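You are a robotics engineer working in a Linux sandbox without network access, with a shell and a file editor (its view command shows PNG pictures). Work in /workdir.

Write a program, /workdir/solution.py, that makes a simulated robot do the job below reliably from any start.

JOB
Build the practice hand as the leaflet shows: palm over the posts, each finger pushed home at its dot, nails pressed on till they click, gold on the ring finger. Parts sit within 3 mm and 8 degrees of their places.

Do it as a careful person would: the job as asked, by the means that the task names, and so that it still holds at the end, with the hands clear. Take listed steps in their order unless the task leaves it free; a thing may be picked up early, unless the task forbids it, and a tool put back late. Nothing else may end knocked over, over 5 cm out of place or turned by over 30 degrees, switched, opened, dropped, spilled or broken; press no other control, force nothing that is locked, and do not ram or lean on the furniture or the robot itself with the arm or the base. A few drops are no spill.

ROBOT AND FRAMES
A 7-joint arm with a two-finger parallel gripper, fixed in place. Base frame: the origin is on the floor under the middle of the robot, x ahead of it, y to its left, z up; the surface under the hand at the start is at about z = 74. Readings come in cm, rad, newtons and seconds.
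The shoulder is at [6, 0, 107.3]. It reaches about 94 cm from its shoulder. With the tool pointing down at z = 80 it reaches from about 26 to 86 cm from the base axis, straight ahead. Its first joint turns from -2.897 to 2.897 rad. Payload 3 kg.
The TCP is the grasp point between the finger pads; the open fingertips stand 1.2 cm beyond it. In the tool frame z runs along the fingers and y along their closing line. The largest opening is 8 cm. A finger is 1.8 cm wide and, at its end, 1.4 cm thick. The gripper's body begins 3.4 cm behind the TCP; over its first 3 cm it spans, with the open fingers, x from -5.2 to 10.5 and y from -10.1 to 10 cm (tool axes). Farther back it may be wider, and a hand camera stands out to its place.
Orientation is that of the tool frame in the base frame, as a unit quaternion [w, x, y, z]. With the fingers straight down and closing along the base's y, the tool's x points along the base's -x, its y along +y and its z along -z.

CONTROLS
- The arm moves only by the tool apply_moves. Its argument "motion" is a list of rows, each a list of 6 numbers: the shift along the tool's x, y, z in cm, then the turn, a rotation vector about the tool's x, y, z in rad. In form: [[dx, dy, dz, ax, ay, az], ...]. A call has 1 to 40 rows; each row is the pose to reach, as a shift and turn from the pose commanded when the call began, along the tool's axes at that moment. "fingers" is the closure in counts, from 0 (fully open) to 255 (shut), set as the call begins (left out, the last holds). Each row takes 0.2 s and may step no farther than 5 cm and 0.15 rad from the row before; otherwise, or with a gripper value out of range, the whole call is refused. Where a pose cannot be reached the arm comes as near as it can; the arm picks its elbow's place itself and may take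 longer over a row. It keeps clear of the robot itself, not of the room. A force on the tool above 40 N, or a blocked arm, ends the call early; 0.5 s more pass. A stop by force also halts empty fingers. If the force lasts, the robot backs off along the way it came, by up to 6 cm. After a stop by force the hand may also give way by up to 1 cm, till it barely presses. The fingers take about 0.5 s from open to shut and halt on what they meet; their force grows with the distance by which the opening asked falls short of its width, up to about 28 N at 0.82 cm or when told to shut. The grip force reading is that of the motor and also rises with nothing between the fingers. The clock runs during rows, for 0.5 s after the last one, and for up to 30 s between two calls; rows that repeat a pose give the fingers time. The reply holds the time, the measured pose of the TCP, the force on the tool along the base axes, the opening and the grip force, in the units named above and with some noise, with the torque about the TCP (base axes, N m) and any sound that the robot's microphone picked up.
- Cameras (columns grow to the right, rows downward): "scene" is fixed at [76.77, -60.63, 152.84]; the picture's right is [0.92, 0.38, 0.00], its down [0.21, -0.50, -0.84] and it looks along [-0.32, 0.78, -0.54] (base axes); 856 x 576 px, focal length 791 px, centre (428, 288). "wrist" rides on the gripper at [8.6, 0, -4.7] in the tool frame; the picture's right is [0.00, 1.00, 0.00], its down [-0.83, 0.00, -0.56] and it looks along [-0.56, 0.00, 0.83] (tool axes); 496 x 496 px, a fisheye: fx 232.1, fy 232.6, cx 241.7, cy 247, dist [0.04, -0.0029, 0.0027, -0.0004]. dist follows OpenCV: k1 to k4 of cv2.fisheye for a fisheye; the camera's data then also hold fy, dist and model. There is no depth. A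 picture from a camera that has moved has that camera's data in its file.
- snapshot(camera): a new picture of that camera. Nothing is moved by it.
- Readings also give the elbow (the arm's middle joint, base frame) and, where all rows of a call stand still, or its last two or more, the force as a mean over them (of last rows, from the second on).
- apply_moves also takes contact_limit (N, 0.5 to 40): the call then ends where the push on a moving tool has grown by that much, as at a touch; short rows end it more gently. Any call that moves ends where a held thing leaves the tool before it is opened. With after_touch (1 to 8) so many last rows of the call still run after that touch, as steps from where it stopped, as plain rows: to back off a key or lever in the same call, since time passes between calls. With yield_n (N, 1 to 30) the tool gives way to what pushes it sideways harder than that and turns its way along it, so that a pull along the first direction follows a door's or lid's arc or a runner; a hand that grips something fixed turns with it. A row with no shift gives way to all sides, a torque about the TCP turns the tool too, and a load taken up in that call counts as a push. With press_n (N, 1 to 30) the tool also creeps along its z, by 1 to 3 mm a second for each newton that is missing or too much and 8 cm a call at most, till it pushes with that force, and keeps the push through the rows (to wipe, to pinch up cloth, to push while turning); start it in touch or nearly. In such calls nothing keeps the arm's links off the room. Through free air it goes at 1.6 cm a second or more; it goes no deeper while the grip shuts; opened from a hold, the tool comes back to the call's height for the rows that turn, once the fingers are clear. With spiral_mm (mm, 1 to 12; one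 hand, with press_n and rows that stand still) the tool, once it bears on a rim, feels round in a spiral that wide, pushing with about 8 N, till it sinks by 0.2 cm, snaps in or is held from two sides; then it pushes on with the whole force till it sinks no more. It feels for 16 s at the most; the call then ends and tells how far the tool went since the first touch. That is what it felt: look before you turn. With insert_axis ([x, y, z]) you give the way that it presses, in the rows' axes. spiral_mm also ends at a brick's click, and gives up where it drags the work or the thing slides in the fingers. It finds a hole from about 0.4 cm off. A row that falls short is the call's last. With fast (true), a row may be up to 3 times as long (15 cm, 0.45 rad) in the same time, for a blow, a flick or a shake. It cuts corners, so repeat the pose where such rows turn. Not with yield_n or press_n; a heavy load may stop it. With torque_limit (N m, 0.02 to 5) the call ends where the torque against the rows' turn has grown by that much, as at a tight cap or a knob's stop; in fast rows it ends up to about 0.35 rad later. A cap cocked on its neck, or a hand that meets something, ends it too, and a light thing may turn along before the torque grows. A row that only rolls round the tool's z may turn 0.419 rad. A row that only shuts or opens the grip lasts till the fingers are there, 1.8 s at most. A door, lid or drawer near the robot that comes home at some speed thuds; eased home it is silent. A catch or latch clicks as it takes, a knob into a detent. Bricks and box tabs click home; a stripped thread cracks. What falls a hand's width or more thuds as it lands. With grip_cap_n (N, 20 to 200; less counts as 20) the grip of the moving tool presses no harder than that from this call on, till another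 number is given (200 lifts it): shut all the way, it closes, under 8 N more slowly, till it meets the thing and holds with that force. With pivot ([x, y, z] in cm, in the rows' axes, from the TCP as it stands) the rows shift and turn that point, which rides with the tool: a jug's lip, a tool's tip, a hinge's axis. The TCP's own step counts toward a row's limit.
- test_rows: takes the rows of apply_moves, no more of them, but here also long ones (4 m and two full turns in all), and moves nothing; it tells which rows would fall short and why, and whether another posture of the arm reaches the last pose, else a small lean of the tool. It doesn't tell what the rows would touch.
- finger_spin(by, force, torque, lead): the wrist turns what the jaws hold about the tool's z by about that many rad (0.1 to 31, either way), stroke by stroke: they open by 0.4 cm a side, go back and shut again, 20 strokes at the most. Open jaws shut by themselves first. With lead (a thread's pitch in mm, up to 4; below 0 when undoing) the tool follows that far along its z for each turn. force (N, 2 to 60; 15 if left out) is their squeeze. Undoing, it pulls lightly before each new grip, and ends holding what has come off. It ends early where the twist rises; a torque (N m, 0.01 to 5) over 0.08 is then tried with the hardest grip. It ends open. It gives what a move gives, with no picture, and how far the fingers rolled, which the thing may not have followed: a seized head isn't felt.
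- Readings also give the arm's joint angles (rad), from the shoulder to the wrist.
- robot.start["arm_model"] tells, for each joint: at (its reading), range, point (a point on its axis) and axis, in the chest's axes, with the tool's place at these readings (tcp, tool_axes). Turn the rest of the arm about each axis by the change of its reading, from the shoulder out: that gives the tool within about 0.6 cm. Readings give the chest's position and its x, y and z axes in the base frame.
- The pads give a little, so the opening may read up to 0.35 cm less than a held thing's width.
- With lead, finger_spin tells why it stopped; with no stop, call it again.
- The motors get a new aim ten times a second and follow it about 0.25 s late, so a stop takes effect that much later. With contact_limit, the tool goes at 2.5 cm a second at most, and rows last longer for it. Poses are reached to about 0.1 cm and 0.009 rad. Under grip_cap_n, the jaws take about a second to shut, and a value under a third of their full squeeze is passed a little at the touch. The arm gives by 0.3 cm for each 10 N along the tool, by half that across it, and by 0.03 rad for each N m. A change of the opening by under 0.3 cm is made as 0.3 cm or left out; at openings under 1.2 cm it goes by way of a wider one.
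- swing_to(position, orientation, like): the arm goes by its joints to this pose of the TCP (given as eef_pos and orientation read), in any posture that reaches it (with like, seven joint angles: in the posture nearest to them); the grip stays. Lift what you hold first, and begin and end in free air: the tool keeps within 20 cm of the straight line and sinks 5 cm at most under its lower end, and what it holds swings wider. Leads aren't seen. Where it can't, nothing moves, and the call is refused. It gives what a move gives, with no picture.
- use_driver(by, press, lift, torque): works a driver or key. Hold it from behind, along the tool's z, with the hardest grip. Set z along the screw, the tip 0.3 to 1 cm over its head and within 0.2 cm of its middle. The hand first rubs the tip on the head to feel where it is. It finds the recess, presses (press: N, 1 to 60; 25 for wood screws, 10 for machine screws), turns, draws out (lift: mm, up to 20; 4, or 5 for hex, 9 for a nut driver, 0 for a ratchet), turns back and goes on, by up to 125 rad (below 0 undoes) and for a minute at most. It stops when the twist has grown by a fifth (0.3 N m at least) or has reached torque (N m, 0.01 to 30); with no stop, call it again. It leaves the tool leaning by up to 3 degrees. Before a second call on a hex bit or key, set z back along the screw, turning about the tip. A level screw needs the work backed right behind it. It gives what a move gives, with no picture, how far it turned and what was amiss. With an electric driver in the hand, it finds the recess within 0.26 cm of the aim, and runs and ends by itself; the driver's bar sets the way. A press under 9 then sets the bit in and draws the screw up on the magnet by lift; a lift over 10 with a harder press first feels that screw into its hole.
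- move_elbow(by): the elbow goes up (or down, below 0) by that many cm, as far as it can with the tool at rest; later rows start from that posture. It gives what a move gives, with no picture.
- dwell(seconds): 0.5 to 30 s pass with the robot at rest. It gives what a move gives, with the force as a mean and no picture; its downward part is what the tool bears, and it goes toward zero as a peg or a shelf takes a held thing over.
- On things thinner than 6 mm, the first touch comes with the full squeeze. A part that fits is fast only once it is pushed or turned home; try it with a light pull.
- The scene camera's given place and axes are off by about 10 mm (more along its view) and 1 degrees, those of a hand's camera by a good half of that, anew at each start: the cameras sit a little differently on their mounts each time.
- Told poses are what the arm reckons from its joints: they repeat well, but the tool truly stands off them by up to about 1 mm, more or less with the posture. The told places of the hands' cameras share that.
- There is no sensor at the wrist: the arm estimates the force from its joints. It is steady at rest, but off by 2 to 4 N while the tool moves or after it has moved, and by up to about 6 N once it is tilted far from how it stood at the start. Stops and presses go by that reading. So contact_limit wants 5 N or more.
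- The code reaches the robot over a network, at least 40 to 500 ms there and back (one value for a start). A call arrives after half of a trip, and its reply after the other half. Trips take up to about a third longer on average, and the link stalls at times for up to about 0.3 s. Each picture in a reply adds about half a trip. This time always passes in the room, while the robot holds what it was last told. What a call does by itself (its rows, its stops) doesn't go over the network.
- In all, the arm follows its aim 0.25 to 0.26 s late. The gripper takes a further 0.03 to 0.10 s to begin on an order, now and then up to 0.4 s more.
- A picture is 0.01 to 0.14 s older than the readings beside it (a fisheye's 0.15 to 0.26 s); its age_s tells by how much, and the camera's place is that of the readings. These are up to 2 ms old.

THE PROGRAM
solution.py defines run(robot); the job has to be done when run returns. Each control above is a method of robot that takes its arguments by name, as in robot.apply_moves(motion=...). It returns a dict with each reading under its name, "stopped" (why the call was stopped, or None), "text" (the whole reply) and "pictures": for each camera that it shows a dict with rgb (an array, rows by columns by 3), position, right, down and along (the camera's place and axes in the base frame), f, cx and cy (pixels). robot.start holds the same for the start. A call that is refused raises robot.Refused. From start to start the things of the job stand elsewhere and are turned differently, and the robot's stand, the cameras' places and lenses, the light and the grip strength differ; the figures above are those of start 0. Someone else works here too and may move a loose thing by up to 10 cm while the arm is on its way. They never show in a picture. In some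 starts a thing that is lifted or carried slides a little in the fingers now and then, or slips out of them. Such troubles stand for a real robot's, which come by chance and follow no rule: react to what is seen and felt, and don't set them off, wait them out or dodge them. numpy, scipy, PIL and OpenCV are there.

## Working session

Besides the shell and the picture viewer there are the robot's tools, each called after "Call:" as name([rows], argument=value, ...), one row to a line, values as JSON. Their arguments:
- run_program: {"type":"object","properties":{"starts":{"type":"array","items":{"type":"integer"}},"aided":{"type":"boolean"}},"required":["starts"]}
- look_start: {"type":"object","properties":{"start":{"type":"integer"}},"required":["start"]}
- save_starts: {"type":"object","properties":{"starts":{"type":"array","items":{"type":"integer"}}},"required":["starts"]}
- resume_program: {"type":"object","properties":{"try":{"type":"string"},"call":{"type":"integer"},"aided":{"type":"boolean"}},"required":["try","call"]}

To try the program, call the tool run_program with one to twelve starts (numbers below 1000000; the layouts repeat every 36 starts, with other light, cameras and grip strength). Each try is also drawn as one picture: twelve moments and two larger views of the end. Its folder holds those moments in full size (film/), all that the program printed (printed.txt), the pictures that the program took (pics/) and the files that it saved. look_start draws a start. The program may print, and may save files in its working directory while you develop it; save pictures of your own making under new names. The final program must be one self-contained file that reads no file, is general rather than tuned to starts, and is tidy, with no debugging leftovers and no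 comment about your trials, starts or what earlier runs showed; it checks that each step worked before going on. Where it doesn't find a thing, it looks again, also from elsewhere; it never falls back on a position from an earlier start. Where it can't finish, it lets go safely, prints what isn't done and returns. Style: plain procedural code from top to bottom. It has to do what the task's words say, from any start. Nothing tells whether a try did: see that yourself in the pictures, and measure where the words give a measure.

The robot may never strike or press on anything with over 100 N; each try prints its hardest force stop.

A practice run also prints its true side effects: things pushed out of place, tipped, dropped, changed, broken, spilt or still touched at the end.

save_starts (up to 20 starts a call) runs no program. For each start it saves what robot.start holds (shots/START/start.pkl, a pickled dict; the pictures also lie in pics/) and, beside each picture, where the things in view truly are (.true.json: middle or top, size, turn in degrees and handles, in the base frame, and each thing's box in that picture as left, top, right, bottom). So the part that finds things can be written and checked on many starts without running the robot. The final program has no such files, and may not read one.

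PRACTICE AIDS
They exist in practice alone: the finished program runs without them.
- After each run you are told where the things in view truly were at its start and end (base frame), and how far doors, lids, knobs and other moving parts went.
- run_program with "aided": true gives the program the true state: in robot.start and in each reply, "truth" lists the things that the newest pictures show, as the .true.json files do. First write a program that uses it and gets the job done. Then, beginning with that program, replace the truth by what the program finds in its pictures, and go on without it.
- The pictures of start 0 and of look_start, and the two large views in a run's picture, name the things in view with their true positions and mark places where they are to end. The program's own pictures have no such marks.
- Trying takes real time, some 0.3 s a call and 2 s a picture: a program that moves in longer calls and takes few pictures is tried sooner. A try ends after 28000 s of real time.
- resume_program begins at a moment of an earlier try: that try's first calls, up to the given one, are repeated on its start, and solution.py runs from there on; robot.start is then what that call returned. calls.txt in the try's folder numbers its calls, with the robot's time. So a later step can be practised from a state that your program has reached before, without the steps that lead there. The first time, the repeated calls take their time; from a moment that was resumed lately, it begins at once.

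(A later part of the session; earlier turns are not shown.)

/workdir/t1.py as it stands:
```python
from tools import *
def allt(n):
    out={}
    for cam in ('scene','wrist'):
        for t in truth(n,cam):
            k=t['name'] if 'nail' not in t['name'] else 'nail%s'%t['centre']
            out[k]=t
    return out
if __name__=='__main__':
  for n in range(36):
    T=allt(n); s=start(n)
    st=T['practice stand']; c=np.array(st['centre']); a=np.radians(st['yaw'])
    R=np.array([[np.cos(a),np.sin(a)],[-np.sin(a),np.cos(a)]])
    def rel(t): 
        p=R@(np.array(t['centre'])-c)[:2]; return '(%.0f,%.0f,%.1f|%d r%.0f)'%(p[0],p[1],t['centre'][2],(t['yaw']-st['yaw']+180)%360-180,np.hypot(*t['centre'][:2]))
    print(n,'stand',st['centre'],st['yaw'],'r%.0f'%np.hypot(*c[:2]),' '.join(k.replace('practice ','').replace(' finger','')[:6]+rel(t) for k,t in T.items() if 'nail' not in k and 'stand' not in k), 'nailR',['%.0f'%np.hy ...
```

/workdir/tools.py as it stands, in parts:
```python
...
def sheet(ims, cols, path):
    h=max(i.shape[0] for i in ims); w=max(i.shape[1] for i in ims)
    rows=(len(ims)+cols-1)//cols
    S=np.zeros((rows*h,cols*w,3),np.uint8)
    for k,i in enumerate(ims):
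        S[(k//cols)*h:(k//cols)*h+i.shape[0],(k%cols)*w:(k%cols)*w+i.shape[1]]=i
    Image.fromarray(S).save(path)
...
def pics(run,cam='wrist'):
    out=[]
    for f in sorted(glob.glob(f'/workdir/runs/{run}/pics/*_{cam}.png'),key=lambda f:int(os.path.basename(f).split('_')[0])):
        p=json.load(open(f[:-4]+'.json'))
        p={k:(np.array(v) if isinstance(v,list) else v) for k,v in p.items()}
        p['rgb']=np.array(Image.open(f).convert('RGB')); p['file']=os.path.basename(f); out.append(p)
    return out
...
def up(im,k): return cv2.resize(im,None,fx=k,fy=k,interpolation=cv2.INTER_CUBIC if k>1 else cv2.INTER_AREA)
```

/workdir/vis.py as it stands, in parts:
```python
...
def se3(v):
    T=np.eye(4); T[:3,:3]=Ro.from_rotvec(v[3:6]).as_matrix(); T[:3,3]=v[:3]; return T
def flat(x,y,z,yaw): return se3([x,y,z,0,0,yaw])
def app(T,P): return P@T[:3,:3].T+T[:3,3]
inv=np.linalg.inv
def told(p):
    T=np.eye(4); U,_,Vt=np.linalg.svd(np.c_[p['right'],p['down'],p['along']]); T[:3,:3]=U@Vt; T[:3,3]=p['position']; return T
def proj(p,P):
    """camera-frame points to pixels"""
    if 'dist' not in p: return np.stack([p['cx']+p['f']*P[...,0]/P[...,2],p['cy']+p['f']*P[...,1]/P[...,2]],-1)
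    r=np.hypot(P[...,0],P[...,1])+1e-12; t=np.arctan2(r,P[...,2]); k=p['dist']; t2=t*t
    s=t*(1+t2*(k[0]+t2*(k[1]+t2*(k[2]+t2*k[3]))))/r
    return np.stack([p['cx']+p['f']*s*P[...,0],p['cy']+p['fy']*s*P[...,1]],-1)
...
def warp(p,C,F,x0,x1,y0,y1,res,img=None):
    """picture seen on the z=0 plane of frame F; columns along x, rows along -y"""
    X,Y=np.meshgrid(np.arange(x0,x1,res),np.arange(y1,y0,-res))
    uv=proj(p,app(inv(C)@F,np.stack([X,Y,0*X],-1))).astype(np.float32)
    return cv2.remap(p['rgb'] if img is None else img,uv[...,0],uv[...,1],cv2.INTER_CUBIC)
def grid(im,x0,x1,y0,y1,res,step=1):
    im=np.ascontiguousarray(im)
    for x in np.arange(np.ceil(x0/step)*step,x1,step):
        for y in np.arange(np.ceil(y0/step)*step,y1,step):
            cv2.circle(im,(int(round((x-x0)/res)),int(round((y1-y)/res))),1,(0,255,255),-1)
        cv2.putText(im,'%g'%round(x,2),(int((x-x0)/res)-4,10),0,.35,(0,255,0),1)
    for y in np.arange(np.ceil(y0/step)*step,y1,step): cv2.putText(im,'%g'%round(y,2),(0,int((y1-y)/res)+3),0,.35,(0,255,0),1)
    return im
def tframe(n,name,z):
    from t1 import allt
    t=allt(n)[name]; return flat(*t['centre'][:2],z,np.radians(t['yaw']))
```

```bash
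cd /workdir; cat >> vis.py <<'EOF'

from scipy.optimize import least_squares
from scipy.ndimage import gaussian_filter1d
def prep(p):
    if 'C' in p: return p
    p['C']=told(p); p['img']=cv2.GaussianBlur(p['rgb'].astype(np.float32),(0,0),.6); return p
def logc(w): 
    w=np.array(w,np.float32); return lambda c: np.log(np.maximum(c,0)+12)@w
def linc(w):
    w=np.array(w,np.float32)/100; return lambda c: c@w
CH=dict(little=logc([0,1,-1]),ring=logc([-1,1,0]),middle=logc([-1,0,1]),index=logc([1,0,-1]),thumb=logc([0,-1,1]),
        dark=linc([-.4,-.4,-.2]),white=linc([.2,.3,.5]),red=linc([1,-1,0]),gold=linc([.3,.7,-1]),skin=linc([1,0,-1]),brass=linc([1.5,1.5,-3]))
def outline(p,M,pts,gap=1.5):
    """samples (i,j,t) along the outline of a convex cloud, with pixel normals"""
    P=app(M,pts); c=P.mean(0); c/=np.linalg.norm(c); a=np.cross([0,1,0],c); a/=np.linalg.norm(a); b=np.cross(c,a)
    q=np.c_[P@a,P@b]/(P@c)[:,None]*p['f']
    i=cv2.convexHull(q.astype(np.float32),returnPoints=False)[:,0]; j=np.roll(i,-1)
    L=np.linalg.norm(q[j]-q[i],axis=1); cum=np.r_[0,np.cumsum(L)]; n=max(12,int(cum[-1]/gap))
    s=(np.arange(n)+.5)*cum[-1]/n; k=np.searchsorted(cum,s)-1; t=((s-cum[k])/L[k])[:,None]
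    uv=proj(p,P[i[k]]*(1-t)+P[j[k]]*t)
    d=proj(p,P[i[k]]*(.99-t)+P[j[k]]*(t+.01))-uv; d/=np.linalg.norm(d,axis=1,keepdims=True)
    nr=np.c_[d[:,1],-d[:,0]]
    if np.sum(nr*(uv-uv.mean(0)))<0: nr=-nr
    return i[k],j[k],t,uv,nr
def search(p,uv,nr,ch,reach):
    s=np.arange(-reach-1.5,reach+1.51,.25)
    xy=(uv[:,None]+nr[:,None]*s[None,:,None]).astype(np.float32)
    v=CH[ch](cv2.remap(p['img'],xy[...,0],xy[...,1],cv2.INTER_CUBIC))
    g=-gaussian_filter1d(v,2.5,axis=1,order=1,mode='nearest')*4
    k=np.argmax(g[:,5:-5],1)+5; r=np.arange(len(k)); a,b,c=g[r,k-1],g[r,k],g[r,k+1]
    ok=(b>=a)&(b>=c)&(b>0)
    off=s[k]+.25*np.clip(.5*(a-c)/np.minimum(a-2*b+c,-1e-9),-.5,.5)
    return off,np.where(ok,b,0)
def visible(uv): return (np.hypot(uv[:,0]-242,uv[:,1]-247)<255)&(uv.min(1)>4)&(uv.max(1)<491)&((uv[:,1]<305)|((np.abs(uv[:,0]-242)<65)&(uv[:,1]<400)))
def fit(x,fn,reaches,free_size=False,verbose=False,gap=1.5,prior=None,scale=.4):
    """fn(x) -> list of (view, M (object in camera), pts, channel[, keep])"""
    for reach in reaches:
        S=[]
        for k,it in enumerate(fn(x)):
            p,M,pts,ch=it[:4]
            if app(M,pts)[:,2].min()<1: continue
            i,j,t,uv,nr=outline(p,M,pts,gap); v=visible(uv)
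            if len(it)>4: v&=it[4](pts[i]*(1-t)+pts[j]*t)
            elif v.mean()<.99: continue
            if v.sum()<5: continue
            off,g=search(p,uv,nr,ch,reach); v&=g>max(.3*np.percentile(g[v],75),.012)
            if v.sum()<5: continue
            S.append((k,i[v],j[v],t[v],(uv+nr*off[:,None])[v],nr[v]))
        def parts(x):
            I=fn(x); out=[]
            for k,i,j,t,e,nr in S:
                p,M,pts=I[k][:3]; r=np.sum((proj(p,app(M,pts[i]*(1-t)+pts[j]*t))-e)*nr,1)
                out.append(r-r.mean() if free_size else r)
            return out
        res=lambda x: np.concatenate(parts(x)+([prior(x)] if prior else []))
        sol=least_squares(res,x,loss='cauchy',f_scale=max(scale,reach/4),max_nfev=8,x_scale='jac'); x=sol.x
        if verbose: print(reach,len(sol.fun),'med',np.median(np.abs(sol.fun)))
    return x,[(s[0],r,s[5]) for s,r in zip(S,parts(x))]
ang=np.linspace(0,2*np.pi,32,endpoint=False)
def circle(c,r): return np.c_[r*np.cos(ang),r*np.sin(ang),0*ang]+c
def draw(p,items,k=1,box=None):
    im=up(p['rgb'],k).copy()
    for it in items:
        if it[0] is p:
            uv=outline(p,it[1],it[2],1.5)[3]
            for u in uv: cv2.circle(im,tuple(int(round(z)) for z in ((u+.5)*k-.5)),0,(0,255,255),-1)
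    return im if box is None else im[int(box[1]*k):int(box[3]*k),int(box[0]*k):int(box[2]*k)]
def crop(p,items,size=330):
    uv=np.concatenate([outline(p,it[1],it[2],1.5)[3] for it in items if it[0] is p]); c=(uv.min(0)+uv.max(0))/2; h=np.ptp(uv,axis=0).max()/2+8
    k=size/(2*h); A=np.array([[k,0,size/2-k*c[0]],[0,k,size/2-k*c[1]]])
    im=cv2.warpAffine(p['rgb'],A,(size,size),flags=cv2.INTER_CUBIC)
    for u in uv: cv2.circle(im,tuple(int(round(z)) for z in A@[*u,1]),0,(0,255,255),-1)
    return im
EOF
cat > t4.py <<'EOF'
from vis import *
import sys
NAMES=['little','ring','middle','index','thumb']
# palm frame: origin under the cuff between the holes, +y towards the wrist
X0=np.array([[-3.05,-9.3,1.9],[-1.15,-10.2,1.9],[.9,-10.55,1.9],[2.9,-10.0,1.9],[4.7,-6.6,1.9],[0,-1.8,2.7],[0,1.8,2.7]])
chs=NAMES+['dark']*2; rad=[.33]*5+[.44]*2
def blob(p,C,F,X,ch,r,reach):
    res=.04; R=reach+2*r
    im=CH[ch](warp(p,C,F@flat(*X,0),-R,R+1e-6,-R-1e-6,R,res,p['img']))
    n=int(1.7*r/res); yy,xx=np.mgrid[-n:n+1,-n:n+1]*res; d=np.hypot(xx,yy)
    K=(d<r)/np.sum(d<r)-((d>r)&(d<1.6*r))/np.sum((d>r)&(d<1.6*r))
    m=cv2.matchTemplate(im,K.astype(np.float32),cv2.TM_CCORR); _,v,_,l=cv2.minMaxLoc(m)
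    return proj(p,app(inv(C)@F,X+[-R+(l[0]+n)*res,R-(l[1]+n)*res,0])),v
out={}
for n in (27,24,6):
    P=[prep(p) for p in pics('005_start%d'%n)][2:17]
    F0=tframe(n,'practice palm',74.6)@flat(-1.1,4.7,0,0)
    x=np.zeros(12)
    for reach in (1.1,.4):
        obs=[(p,k)+blob(p,p['C']@se3(x[:6]),F0@se3(x[6:]),X0[k],chs[k],rad[k],reach) for p in P for k in range(7)]
        r=least_squares(lambda x: np.concatenate([proj(p,app(inv(p['C']@se3(x[:6]))@F0@se3(x[6:]),X0[k]))-uv for p,k,uv,v in obs]),x,loss='cauchy',f_scale=2); x=r.x
    def fn(x):
        X=X0+np.r_[x[12:27],0,-x[27],0,0,x[27],0].reshape(7,3); F=F0@se3(np.r_[x[6:9],0,0,x[11]]); D=se3(x[:6])
        return [(p,M,circle(X[k],rad[k]),chs[k]) for p in P for M in [inv(p['C']@D)@F] for k in range(7)]
    x,R=fit(np.r_[x,np.zeros(16)],fn,[3,2,1.5],True,True,gap=2.5,prior=lambda x:x[9:11])
    print(n,x[:6],x[6:12],x[27]); print(X0[:5]+x[12:27].reshape(5,3))
    # per view residual shift
    for v in range(len(P)):
        rr=[(r,nr) for k,r,nr in R if k//7==v]
        print(np.linalg.lstsq(np.concatenate([a[1] for a in rr]),np.concatenate([a[0] for a in rr]),rcond=None)[0].round(1),end='')
    print()
    out[n]=x
pickle.dump(out,open('tmp/cal.pkl','wb'))
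I=fn(x); sheet([crop(P[v],I) for v in (1,3,5,7,9,11,13,14)],4,'tmp/a.png')
EOF
time python3 t4.py
```

```text
3 1336 med 0.25355094827850294
2 1391 med 0.2231916116344629
1.5 1385 med 0.21919508601858073
27 [ 0.664  0.094 -0.109  0.006  0.01  -0.001] [-0.174  0.133 -0.054 -0.     0.    -0.   ] 0.04561814124281265
[[ -3.     -9.185   2.063]
 [ -1.096 -10.073   2.089]
 [  0.956 -10.369   2.094]
 [  2.896  -9.845   2.087]
 [  4.638  -6.359   2.24 ]]
[-0.1  0. ][ 0.1 -0.4][ 0.3 -0.2][-0.5 -0.2][-0.4 -0.8][0.1 0.1][-0.  -0.1][0.3 0.1][0.1 0.1][-0.1  0.3][ 0.1 -0. ][-0.1 -0.1][-0.1  0.4][-0.   0.3][ 0.4 -0. ]
3 1302 med 0.269520251438029
2 1390 med 0.23252490660843755
1.5 1385 med 0.22138076356509997
24 [ 0.341  0.28   0.297  0.002 -0.005  0.002] [-0.132  0.059 -0.014 -0.     0.     0.004] 0.04867136602169495
[[ -3.005  -9.114   2.069]
 [ -1.119 -10.054   2.064]
 [  0.93  -10.353   2.074]
 [  2.887  -9.794   2.08 ]
 [  4.618  -6.365   2.232]]
[ 0.1 -0.2][ 0.6 -0.2][-0.1 -0.1][ 0.1 -0. ][0.1 0.1][-0.6  0.2][0.1 0.1][ 0.4 -0.4][-0.2  0. ][ 0.  -0.1][-0.4  0.4][-0.7  0. ][ 0.1 -0. ][ 0.1 -0.3][0.2 0.3]
3 1261 med 0.24332769015180689
2 1305 med 0.19789785592798137
1.5 1307 med 0.18348365180706833
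6 [ 0.652 -0.044 -0.868  0.007  0.014  0.01 ] [-0.076  0.049  0.014  0.     0.    -0.012] 0.04204680434156977
[[ -2.971  -9.082   2.078]
 [ -1.072 -10.017   2.068]
 [  0.97  -10.309   2.071]
 [  2.92   -9.748   2.077]
 [  4.635  -6.32    2.223]]
[-0.1 -0.1][ 0.1 -0.1][-0.2 -0. ][-0.1  0. ][ 0.1 -0. ][-0. -0.][0.2 0.1][ 0.2 -0.5][0.  0.1][0.3 0. ][0.  0.4][-0.1 -0. ][-0.2 -0.3][-0.1  0.1][ 0.2 -0. ]
real	0m12.388s
user	0m16.441s
sys	0m0.476s
```

View /workdir/tmp/a.png

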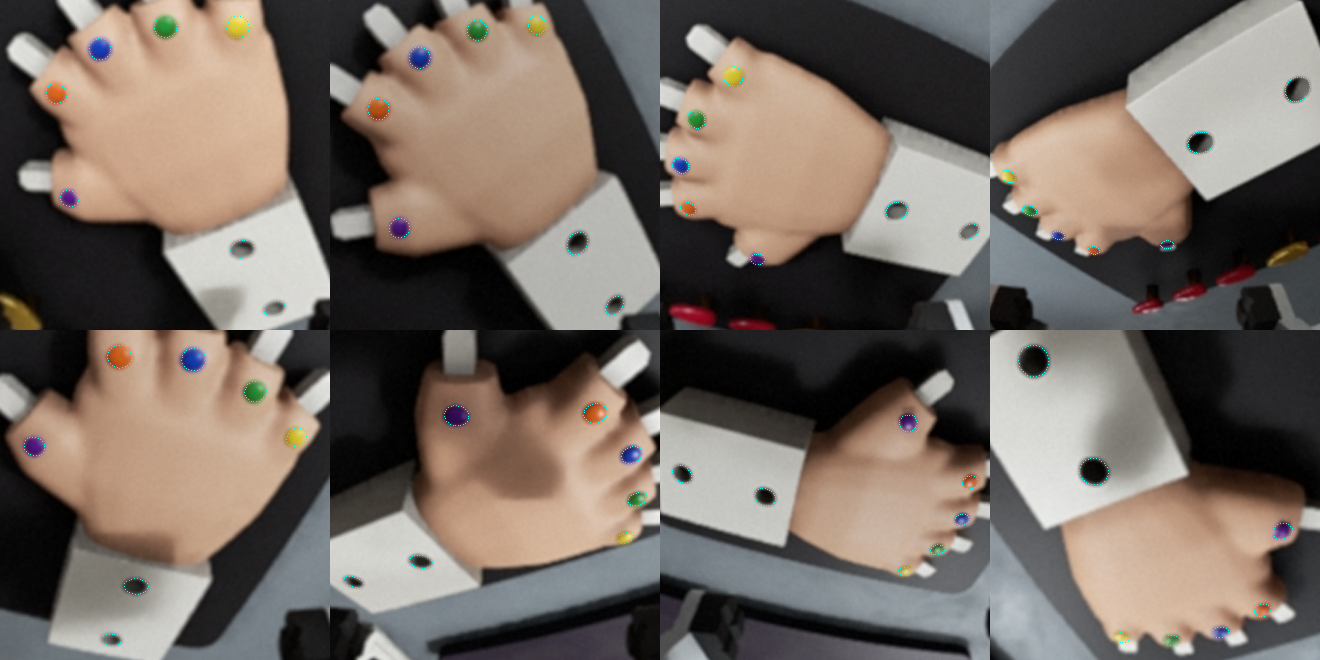

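```bash
cd /workdir; cat > t5.py <<'EOF'
from vis import *
cal=pickle.load(open('tmp/cal.pkl','rb'))
NAMES=['little','ring','middle','index','thumb']
DOT=np.array([[-2.99,-9.12,2.07],[-1.1,-10.05,2.07],[.95,-10.34,2.07],[2.9,-9.8,2.07],[4.63,-6.35,2.23]])
V=[]
for n in (27,24,6):
    P=[prep(p) for p in pics('005_start%d'%n)][2:17]
    x=cal[n]; F=tframe(n,'practice palm',74.6)@flat(-1.1,4.7,0,0)@se3(np.r_[x[6:9],0,0,x[11]])
    for p in P: p['M']=inv(p['C']@se3(x[:6]))@F; V.append(p)
def dome(c,r=.32,h=.1): return np.concatenate([circle(c+[0,0,h*np.sin(a)],r*np.cos(a)) for a in (0,.5,.9,1.3)])
def peg(c,a,z,w,L,ch,cw):
    pts=[[sx*ww,-y,z+sz*ww] for y,ww in ((0.6,w),(L-ch,w),(L,cw)) for sx in (-1,1) for sz in (-1,1)]
    return app(flat(c[0],c[1],0,a),np.array(pts))
def cuff(w,y0,y1,z): return np.array([[-w,y0,z],[w,y0,z],[w,y1,z],[-w,y1,z]])
# model: dots 15, cuff w,y0,y1, holes y0,y1, pegs angle5, lateral5, z2, w, L, ch, cw
m0=np.r_[DOT.ravel(),2.6,-3.05,3.05,-1.845,1.845,np.radians([-24,-8,4,18,58]),np.zeros(5),1.0,1.0,.38,1.9,.3,.22]
def items(p,M,m,pegs):
    D=m[:15].reshape(5,3); I=[(p,M,dome(D[k]),NAMES[k]) for k in range(5)]
    cam=inv(M)[:3,3]; w,y0,y1=m[15:18]
    def keep(X): return ((np.abs(X[:,0]-w)<1e-6)&(cam[0]<w+.3)&(np.abs(X[:,1])<2.8))|((np.abs(X[:,0]+w)<1e-6)&(cam[0]>-w-.3)&(np.abs(X[:,1])<2.8))|((np.abs(X[:,1]-y1)<1e-6)&(cam[1]<y1+.3)&(np.abs(X[:,0])<2.4))|((np.abs(X[:,1]-y0)<1e-6)&(cam[1]>y0)&(np.abs(X[:,0])<2.4))
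    I.append((p,M,cuff(w,y0,y1,2.7),'white',keep))
    for y in m[18:20]:
        if np.hypot(cam[0],cam[1]-y)<.25*(cam[2]-2.7): I.append((p,M,circle([0,y,2.7],.44),'dark'))
    if pegs:
        for k in range(5):
            a=m[20+k]; c=D[k,:2]+m[25+k]*np.array([np.cos(a),np.sin(a)]); d=np.array([np.sin(a),-np.cos(a)])
            front=(cam[:2]-c)@d/(cam[2]-1)
            if front>-.25 and abs(np.cross([*(cam[:2]-c),0],[*d,0])[2])<.6*(cam[2]-1):
                I.append((p,M,peg(c,a,m[30+(k==4)],*m[32:36]),'white',lambda X,c=c,d=d:(X[:,:2]-c)@d>.95))
    return I
if __name__=='__main__':
  m=m0.copy()
  for it in range(4):
    for p in V:
        x,_=fit(np.zeros(6),lambda x:items(p,p['M']@se3(x),m,False),[2,1.5],gap=2,prior=lambda x:x*[3,3,3,60,60,60]*.3)
        p['M']=p['M']@se3(x)
    mask=None
    m,R=fit(m,lambda m:[i for p in V for i in items(p,p['M'],m,True)],[4,2] if it<2 else [1.5],False,True,gap=2.5)
    print(m[:15].reshape(5,3).tolist(),m[15:20],np.degrees(m[20:25]),m[25:30],m[30:]) if it==3 else 0
  pickle.dump(m,open('tmp/palm.pkl','wb'))
  sheet([crop(p,[i for i in items(p,p['M'],m,True) if i[3]!='dark' and len(i[2])!=4],420) for p in (V[14],V[15+2],V[15+4],V[30+1],V[30+2],V[30+8])],3,'tmp/a.png')
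EOF
time python3 t5.py
```

```text
Traceback (most recent call last):
  File "/workdir/t5.py", line 38, in <module>
    m,R=fit(m,lambda m:[i for p in V for i in items(p,p['M'],m,True)],[4,2] if it<2 else [1.5],False,True,gap=2.5)
        ~~~^^^^^^^^^^^^^^^^^^^^^^^^^^^^^^^^^^^^^^^^^^^^^^^^^^^^^^^^^^^^^^^^^^^^^^^^^^^^^^^^^^^^^^^^^^^^^^^^^^^^^^^
  File "/workdir/vis.py", line 94, in fit
    sol=least_squares(res,x,loss='cauchy',f_scale=max(scale,reach/4),max_nfev=8,x_scale='jac'); x=sol.x
  File "/workdir/vis.py", line 93, in <lambda>
    res=lambda x: np.concatenate(parts(x)+([prior(x)] if prior else []))
                                 ~~~~~^^^
  File "/workdir/vis.py", line 90, in parts
    p,M,pts=I[k][:3]; r=np.sum((proj(p,app(M,pts[i]*(1-t)+pts[j]*t))-e)*nr,1)
                                             ~~~^^^
IndexError: index 30 is out of bounds for axis 0 with size 12

real	0m6.154s
user	0m6.056s
sys	0m0.352s
```

View /workdir/tmp/a.png

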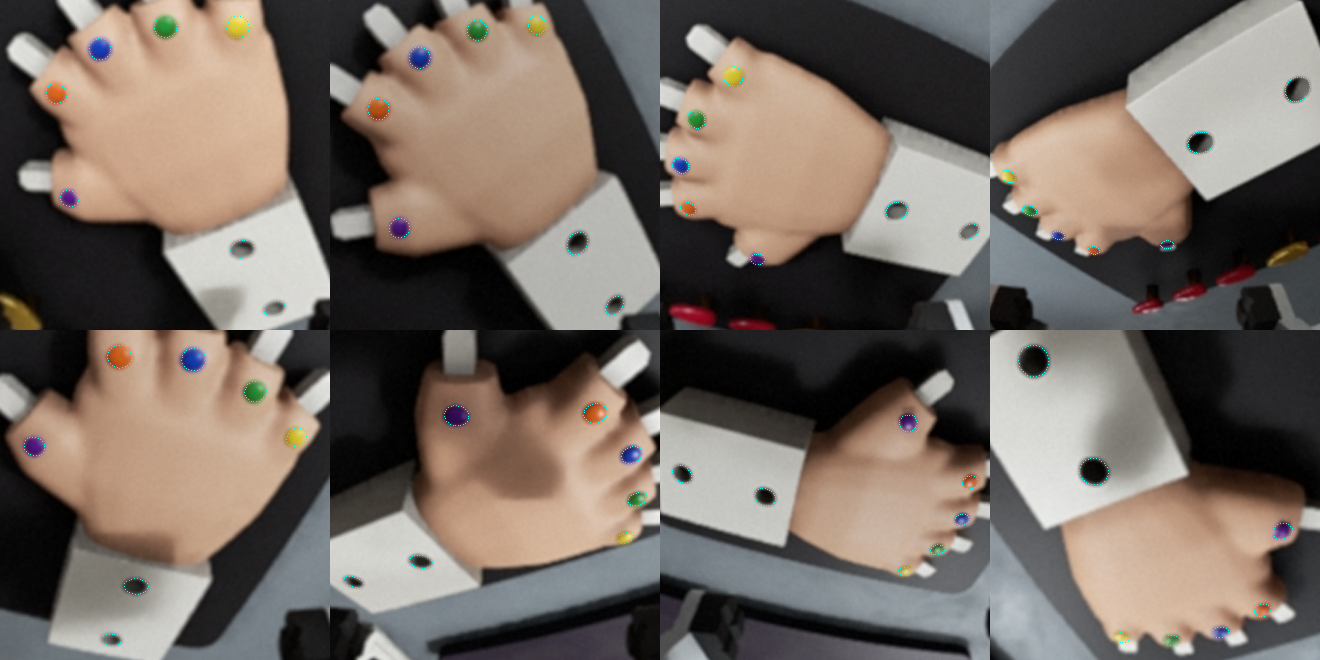

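```bash
cd /workdir; python3 - <<'EOF'
s=open('t5.py').read()
s=s.replace("cam=inv(M)[:3,3];","cam=p.setdefault('cam0',inv(M)[:3,3]);")
s=s.replace("if np.hypot(cam[0],cam[1]-y)<.25*(cam[2]-2.7)","if np.hypot(cam[0],cam[1]-np.sign(y)*1.85)<.25*(cam[2]-2.7)")
s=s.replace("            front=(cam[:2]-c)@d/(cam[2]-1)\n            if front>-.25 and abs(np.cross([*(cam[:2]-c),0],[*d,0])[2])<.6*(cam[2]-1):",
"            d0=np.array([np.sin(m0[20+k]),-np.cos(m0[20+k])]); e=cam[:2]-DOT[k,:2]; front=e@d0/(cam[2]-1)\n            if front>-.25 and abs(e[0]*d0[1]-e[1]*d0[0])<.6*(cam[2]-1):")
s=s.replace("m[:15].reshape(5,3).tolist()","m[:15].reshape(5,3)")
open('t5.py','w').write(s)
EOF
time python3 t5.py
```

```text
4 7073 med 0.203222348088341
2 7384 med 0.19277228678555242
4 7572 med 0.20990137467338643
2 7431 med 0.18200677350592187
1.5 7269 med 0.16434692719919622
1.5 7280 med 0.16249443826286306
[[ -2.998  -9.136   2.079]
 [ -1.115 -10.088   2.105]
 [  0.93  -10.376   2.092]
 [  2.906  -9.806   2.081]
 [  4.599  -6.322   2.184]] [ 2.601 -3.048  3.05  -1.842  1.847] [-23.423  -7.223   7.283  22.435  59.504] [0.018 0.015 0.029 0.006 0.025] [0.852 0.83  0.407 2.2   0.292 0.269]
real	0m58.219s
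user	1m2.183s
sys	0m0.340s
```

View /workdir/tmp/a.png

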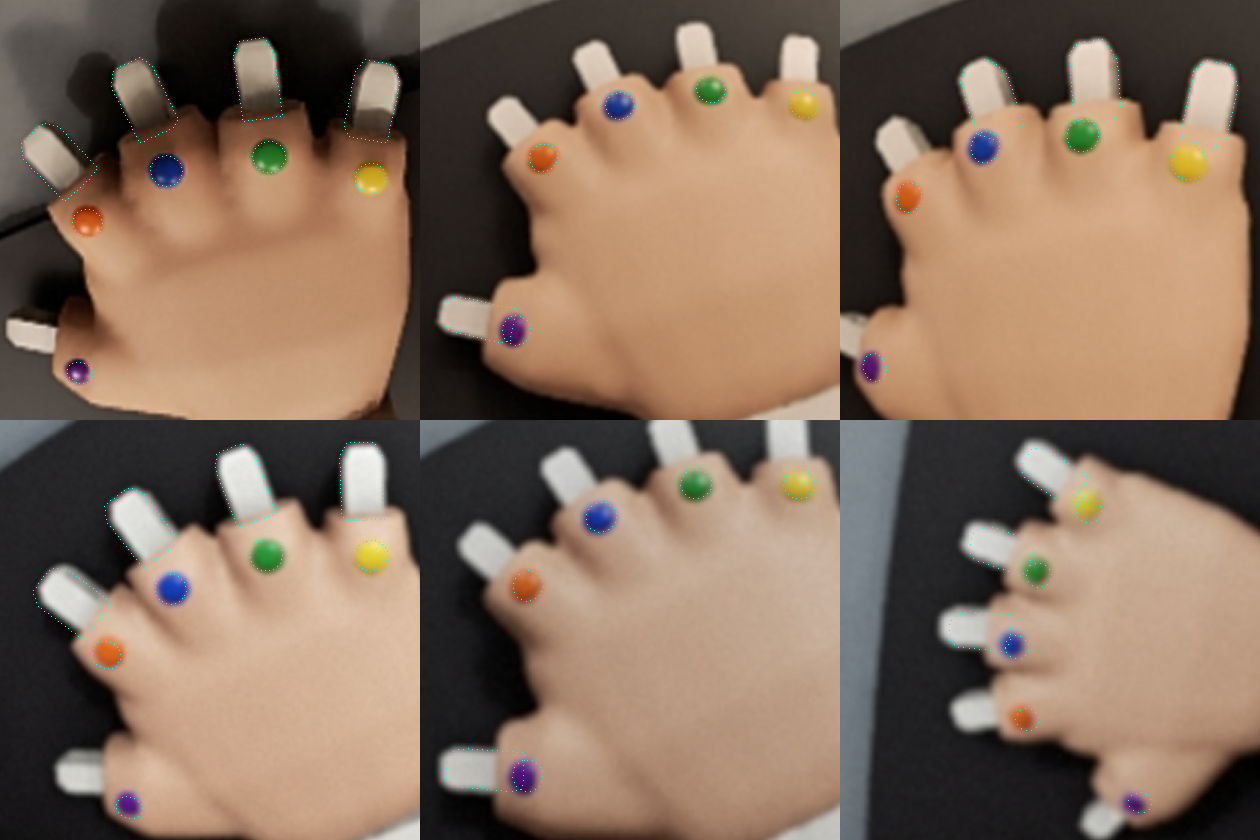

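```bash
cd /workdir; cat > t6.py <<'EOF'
from vis import *
from t1 import allt
from t5 import dome, NAMES
cal=pickle.load(open('tmp/cal.pkl','rb'))
LEN=dict(little=6.0,ring=7.6,middle=8.3,index=7.0,thumb=5.4)
TN=dict(little='practice little finger',ring='practice ring finger',middle='practice middle finger',index='practice index finger',thumb='practice thumb')
def blob(p,C,F,X,ch,r,reach):
    res=.03; R=reach+2*r
    im=CH[ch](warp(p,C,F@flat(*X,0),-R,R+1e-6,-R-1e-6,R,res,p['img']))
    n=int(1.7*r/res); yy,xx=np.mgrid[-n:n+1,-n:n+1]*res; d=np.hypot(xx,yy)
    K=(d<r)/np.sum(d<r)-((d>r)&(d<1.6*r))/np.sum((d>r)&(d<1.6*r))
    m=cv2.matchTemplate(im,K.astype(np.float32),cv2.TM_CCORR); _,v,_,l=cv2.minMaxLoc(m)
    return X+[-R+(l[0]+n)*res,R-(l[1]+n)*res,0],v
ims=[]
for n in (27,24,6):
    P=[prep(p) for p in pics('005_start%d'%n)][30:42]; D=se3(cal[n][:6])
    for f in NAMES:
        F=tframe(n,TN[f],74.6); L=LEN[f]
        p=P[3]; a,_=blob(p,p['C']@D,F,np.array([0,L/2-.7,1.65]),f,.32,.4); b,_=blob(p,p['C']@D,F,np.array([0,-L/2+1.,1.3]),'dark',.18,.45)
        def fn(x): return [i for p in P for M in [inv(p['C']@D)@F] for i in [(p,M,dome(x[:3]),f),(p,M,circle(x[3:6],x[6]),'dark')] if np.linalg.norm(M[:3,3])<20 and inv(M)[2,3]/np.linalg.norm(M[:3,3])>.62]
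        x,R=fit(np.r_[a,b,.18],fn,[3,2,1.5],False)
        print(n,f,x,'dist %.3f'%np.hypot(*(x[:2]-x[3:5])),'dot from base %.2f hole from tip %.2f'%(L/2-x[1],x[4]+L/2))
        if n==27 and f in('middle','thumb','little'):
            a=(-1.6,1.6,-4.6,4.6,.016); ims.append(grid(warp(P[10],P[10]['C']@D,F@flat(0,0,.8,0),*a),*a,.5))
    if n==27:
        Q=[prep(p) for p in pics('005_start%d'%n)]
        t=[t for k,t in allt(n).items() if 'nail' in k]; t=sorted(t,key=lambda t:np.hypot(*t['centre'][:2]))[1]
        F=flat(*t['centre'][:2],76.2,np.radians(t['yaw']))
        a=(-1.6,1.6,-4.6,4.6,.016)
        ims.append(grid(warp(Q[22],Q[22]['C']@D,F,*a),*a,.5))
        ims.append(grid(warp(Q[21],Q[21]['C']@D,F@se3([0,0,0,0,-np.pi/2,0]),*a),*a,.5))
        F=tframe(n,'practice stand',77)@flat(0,9,0,0)
        ims.append(grid(warp(Q[27],Q[27]['C']@D,F@se3([0,0,0,0,-np.pi/2,0]),-2.4,2.4,-4.6,4.6,.016,np.clip(Q[27]['rgb']*2.5,0,255).astype(np.uint8)),-2.4,2.4,-4.6,4.6,.016,.5))
Image.fromarray(np.concatenate(ims,1)).save('tmp/a.png')
EOF
time python3 t6.py
```

```text
27 little [ 0.031  2.211  1.535  0.02  -2.182  1.168  0.2  ] dist 4.394 dot from base 0.79 hole from tip 0.82
27 ring [ 0.106  3.109  1.627  0.004 -2.872  1.177  0.201] dist 5.982 dot from base 0.69 hole from tip 0.93
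27 middle [ 0.034  3.364  1.58   0.006 -3.323  1.175  0.192] dist 6.687 dot from base 0.79 hole from tip 0.83
27 index [ 0.009  2.793  1.524 -0.012 -2.709  1.165  0.202] dist 5.503 dot from base 0.71 hole from tip 0.79
27 thumb [ 0.107  2.014  1.601  0.066 -1.792  1.189  0.192] dist 3.806 dot from base 0.69 hole from tip 0.91
24 little [-0.087  2.288  1.619 -0.034 -2.087  1.207  0.189] dist 4.375 dot from base 0.71 hole from tip 0.91
24 ring [ 0.018  3.058  1.679  0.04  -2.938  1.231  0.19 ] dist 5.996 dot from base 0.74 hole from tip 0.86
24 middle [-0.025  3.39   1.64   0.05  -3.246  1.214  0.187] dist 6.636 dot from base 0.76 hole from tip 0.90
24 index [-0.083  2.861  1.61  -0.003 -2.623  1.199  0.191] dist 5.484 dot from base 0.64 hole from tip 0.88
24 thumb [ 0.009  1.938  1.57   0.055 -1.821  1.219  0.186] dist 3.759 dot from base 0.76 hole from tip 0.88
6 little [ 0.014  2.303  1.592  0.031 -2.039  1.226  0.173] dist 4.342 dot from base 0.70 hole from tip 0.96
6 ring [ 0.07   3.05   1.572  0.047 -2.842  1.213  0.181] dist 5.892 dot from base 0.75 hole from tip 0.96
6 middle [ 0.049  3.517  1.703  0.021 -3.176  1.205  0.175] dist 6.693 dot from base 0.63 hole from tip 0.97
6 index [-0.023  2.8    1.566 -0.03  -2.653  1.249  0.176] dist 5.453 dot from base 0.70 hole from tip 0.85
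6 thumb [ 0.096  2.016  1.553  0.09  -1.731  1.209  0.176] dist 3.747 dot from base 0.68 hole from tip 0.97
real	0m7.861s
user	0m7.359s
sys	0m0.638s
```

View /workdir/tmp/a.png

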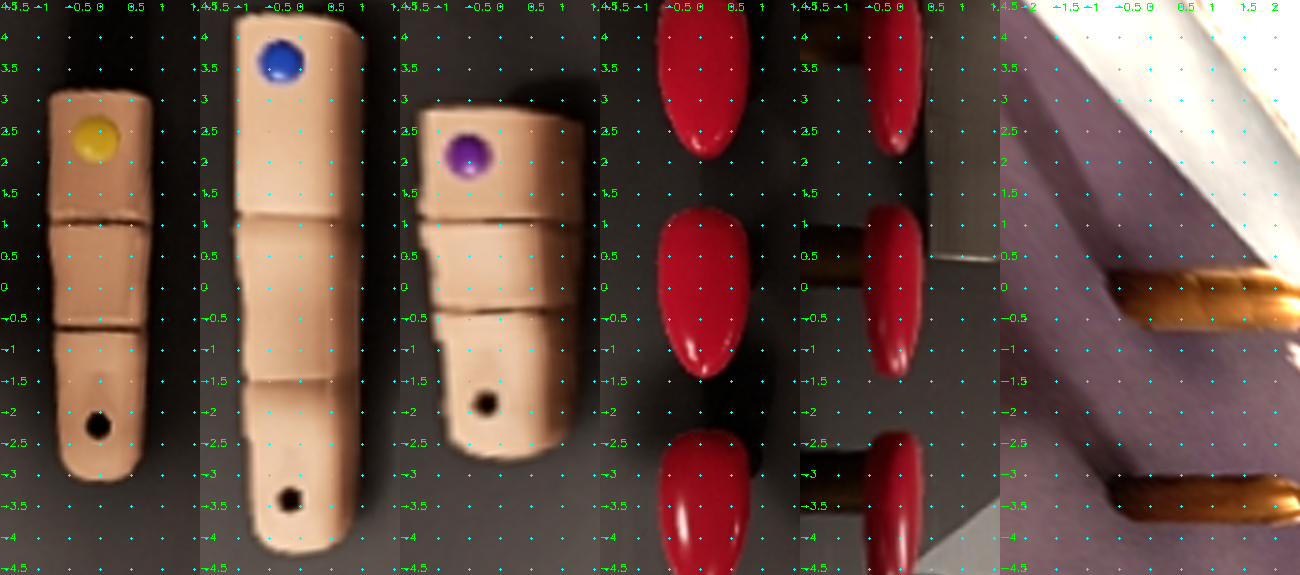

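```bash
cd /workdir; cat > t7.py <<'EOF'
from vis import *
from t1 import allt
cal=pickle.load(open('tmp/cal.pkl','rb'))
ST=np.array([1.35,1.27,1.1,.8,.4,0,-.4,-.8,-1.1,-1.27,-1.35])
s0=np.r_[[.15,.4,.55,.66,.71,.7,.63,.5,.34,.2,.06],[.25,.33,.4,.45,.47,.47,.45,.4,.33,.27,.2],0.08,1.0,.0]
def nail(s):
    w,top=s[:11],s[11:22]; rim,k,droop=s[22:25]
    a=np.linspace(0,np.pi,11); out=[]
    for y,ww,t in zip(ST*k,w,top):
        r=rim+droop*y
        out.append(np.c_[ww*np.cos(a),0*a+y,r+(t-r)*np.sin(a)]); out.append([[ww*.9,y,r-.08],[-ww*.9,y,r-.08]])
    return np.concatenate(out)
def post(s):
    r,h,ch,rt=s
    return np.concatenate([circle([0,0,0],r),circle([0,0,h-ch],r),circle([0,0,h],rt)])
if __name__=='__main__':
  V=[];W=[]
  for n in (27,24,6):
    Q=[prep(p) for p in pics('005_start%d'%n)]; D=se3(cal[n][:6])
    ts=sorted([t for k,t in allt(n).items() if 'nail' in k],key=lambda t:np.hypot(*t['centre'][:2]))
    for t in ts[:3]:
        F=flat(*t['centre'][:2],76.0,np.radians(t['yaw']))
        V.append([(p,inv(p['C']@D)@F) for p in Q[17:24] if np.linalg.norm((inv(p['C']@D)@F)[:3,3])<14.5 and visible(outline(p,inv(p['C']@D)@F,nail(s0))[3]).all()])
    F=tframe(n,'practice stand',75.2)
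    W.append([(p,inv(p['C']@D)@F) for p in Q[24:30]])
  print([len(v) for v in V])
  def fn(x):
    N=nail(x[:25]); o=x[25:].reshape(-1,4)
    return [(p,M@flat(*o[k]),N,'red') for k,v in enumerate(V) for p,M in v]
  x,R=fit(np.r_[s0,np.zeros(4*len(V))],fn,[5,3,2,1.5],False,True,prior=lambda x:np.r_[(x[:25]-s0)*3,x[25:]*5])
  print(x[:11],x[11:22],x[22:25],x[25:].reshape(-1,4),sep='\n')
  I=fn(x); ims=[crop(p,[i for i in I if i[0] is p][:1],210) for p,M in V[1]][:6]
  pickle.dump(x[:25],open('tmp/nail.pkl','wb'))
  def fn(x):
    N=post(x[:4]); o=x[5:].reshape(-1,3)
    return [(p,M@flat(o[k,0],9.3+o[k,1],0,o[k,2])@flat(0,s*1.845,x[4],0),N,'brass',lambda X:X[:,2]>-1) for k,v in enumerate(W) for p,M in v for s in (-1,1)]
  x,R=fit(np.r_[.38,3.3,.4,.15,0,np.zeros(9)],fn,[8,5,3,2,1.5],False,True,prior=lambda x:x[5:]*.5)
  print(x[:5],x[5:].reshape(-1,3)); I=fn(x)
  for p,M in W[0][:6]+W[2][:6]:
    p['rgb']=np.clip(p['rgb']*2.,0,255).astype(np.uint8); ims.append(crop(p,I,210))
  sheet(ims,6,'tmp/a.png')
EOF
time python3 t7.py
```

```text
[6, 6, 3, 6, 6, 3, 6, 6, 3]
5 3871 med 0.2931169893544147
3 3995 med 0.2769500265017086
2 3935 med 0.2644786528945886
1.5 3937 med 0.2631136673732083
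[0.287 0.473 0.631 0.705 0.727 0.711 0.652 0.537 0.383 0.234 0.114]
[0.303 0.366 0.435 0.533 0.569 0.563 0.534 0.464 0.392 0.331 0.243]
[0.017 0.989 0.004]
[[-0.023 -0.069 -0.005 -0.004]
 [ 0.004 -0.082 -0.009 -0.002]
 [ 0.034 -0.099 -0.008  0.   ]
 [ 0.014  0.031  0.022  0.004]
 [ 0.038  0.002  0.048  0.01 ]
 [-0.014  0.054  0.04   0.014]
 [ 0.03  -0.     0.058 -0.018]
 [ 0.097 -0.046  0.062 -0.006]
 [ 0.103 -0.06   0.122 -0.011]]
8 1244 med 3.3204737110186504
5 1022 med 2.3046620785168965
3 767 med 1.407469257815508
2 675 med 1.1935287863015966
1.5 566 med 0.9613120537251314
[ 0.301  2.948 -0.168  0.586  0.274] [[ 0.005 -0.104 -0.038]
 [-0.058 -0.322  0.101]
 [ 0.221 -0.253  0.054]]
real	0m8.624s
user	0m11.347s
sys	0m0.543s
```

View /workdir/tmp/a.png

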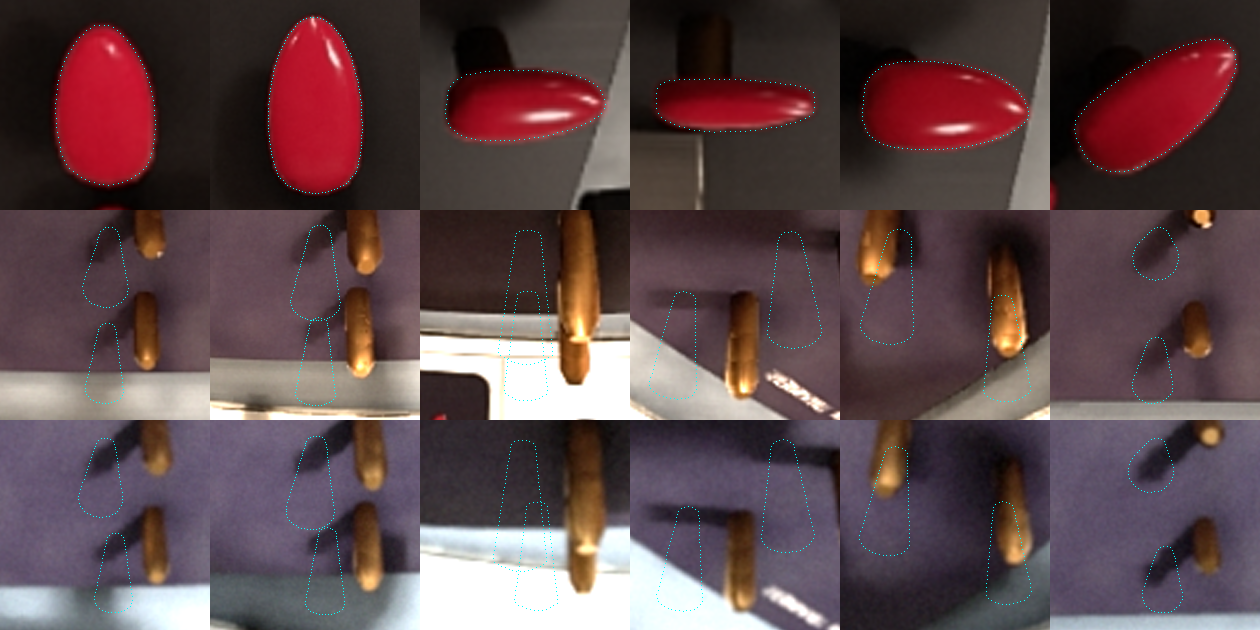

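```bash
cd /workdir; cat > t8.py <<'EOF'
from t7 import *
W=[]
for n in (27,24,6):
    Q=[prep(p) for p in pics('005_start%d'%n)]; D=se3(cal[n][:6])
    F=tframe(n,'practice stand',75.2); W.append([(p,inv(p['C']@D)@F) for p in Q[24:30]])
CH['brass']=logc([.3,.7,-1])
def fn(x):
    N=post(x[:4]); o=x[5:].reshape(-1,3)
    return [(p,M@flat(o[k,0]-1.5,8.2+o[k,1],0,o[k,2])@flat(0,s*1.845,x[4],0),N,'brass',lambda X:X[:,2]>-1) for k,v in enumerate(W) for p,M in v for s in (-1,1)]
s=np.r_[.38,3.3,.4,.15,0]
x,R=fit(np.r_[s,np.zeros(9)],fn,[8,8,5,3],False,True,prior=lambda x:np.r_[(x[:5]-s)*300,x[5:]*.5])
x,R=fit(x,fn,[3,2,1.5],False,True,prior=lambda x:np.r_[(x[:5]-s)*3,x[5:]*.5])
print(x[:5],x[5:].reshape(-1,3)); I=fn(x); ims=[]
for p,M in W[0][:6]+W[2][:6]:
    p['rgb']=np.clip(p['rgb']*2.,0,255).astype(np.uint8); ims.append(crop(p,I,210))
sheet(ims,6,'tmp/a.png')
# stand outline height
def rr(w,l,r,z):
    a=np.linspace(0,np.pi/2,8); return np.concatenate([np.c_[sx*(w-r+r*np.cos(a)),sy*(l-r+r*np.sin(a)),0*a+z] for sx in(-1,1) for sy in(-1,1)])
EOF
time python3 t8.py
```

```text
8 2265 med 0.5510558977868079
8 2171 med 0.4857116871613312
5 2235 med 0.4393510553610132
3 2191 med 0.42036264653702804
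3 2185 med 0.4126749149804817
2 2151 med 0.40666521718075743
1.5 2119 med 0.39585737763084844
[0.355 3.01  0.368 0.255 0.166] [[ 0.289 -0.143  0.004]
 [ 0.332 -0.07   0.   ]
 [ 0.338 -0.071  0.002]]
real	0m3.900s
user	0m5.320s
sys	0m0.335s
```

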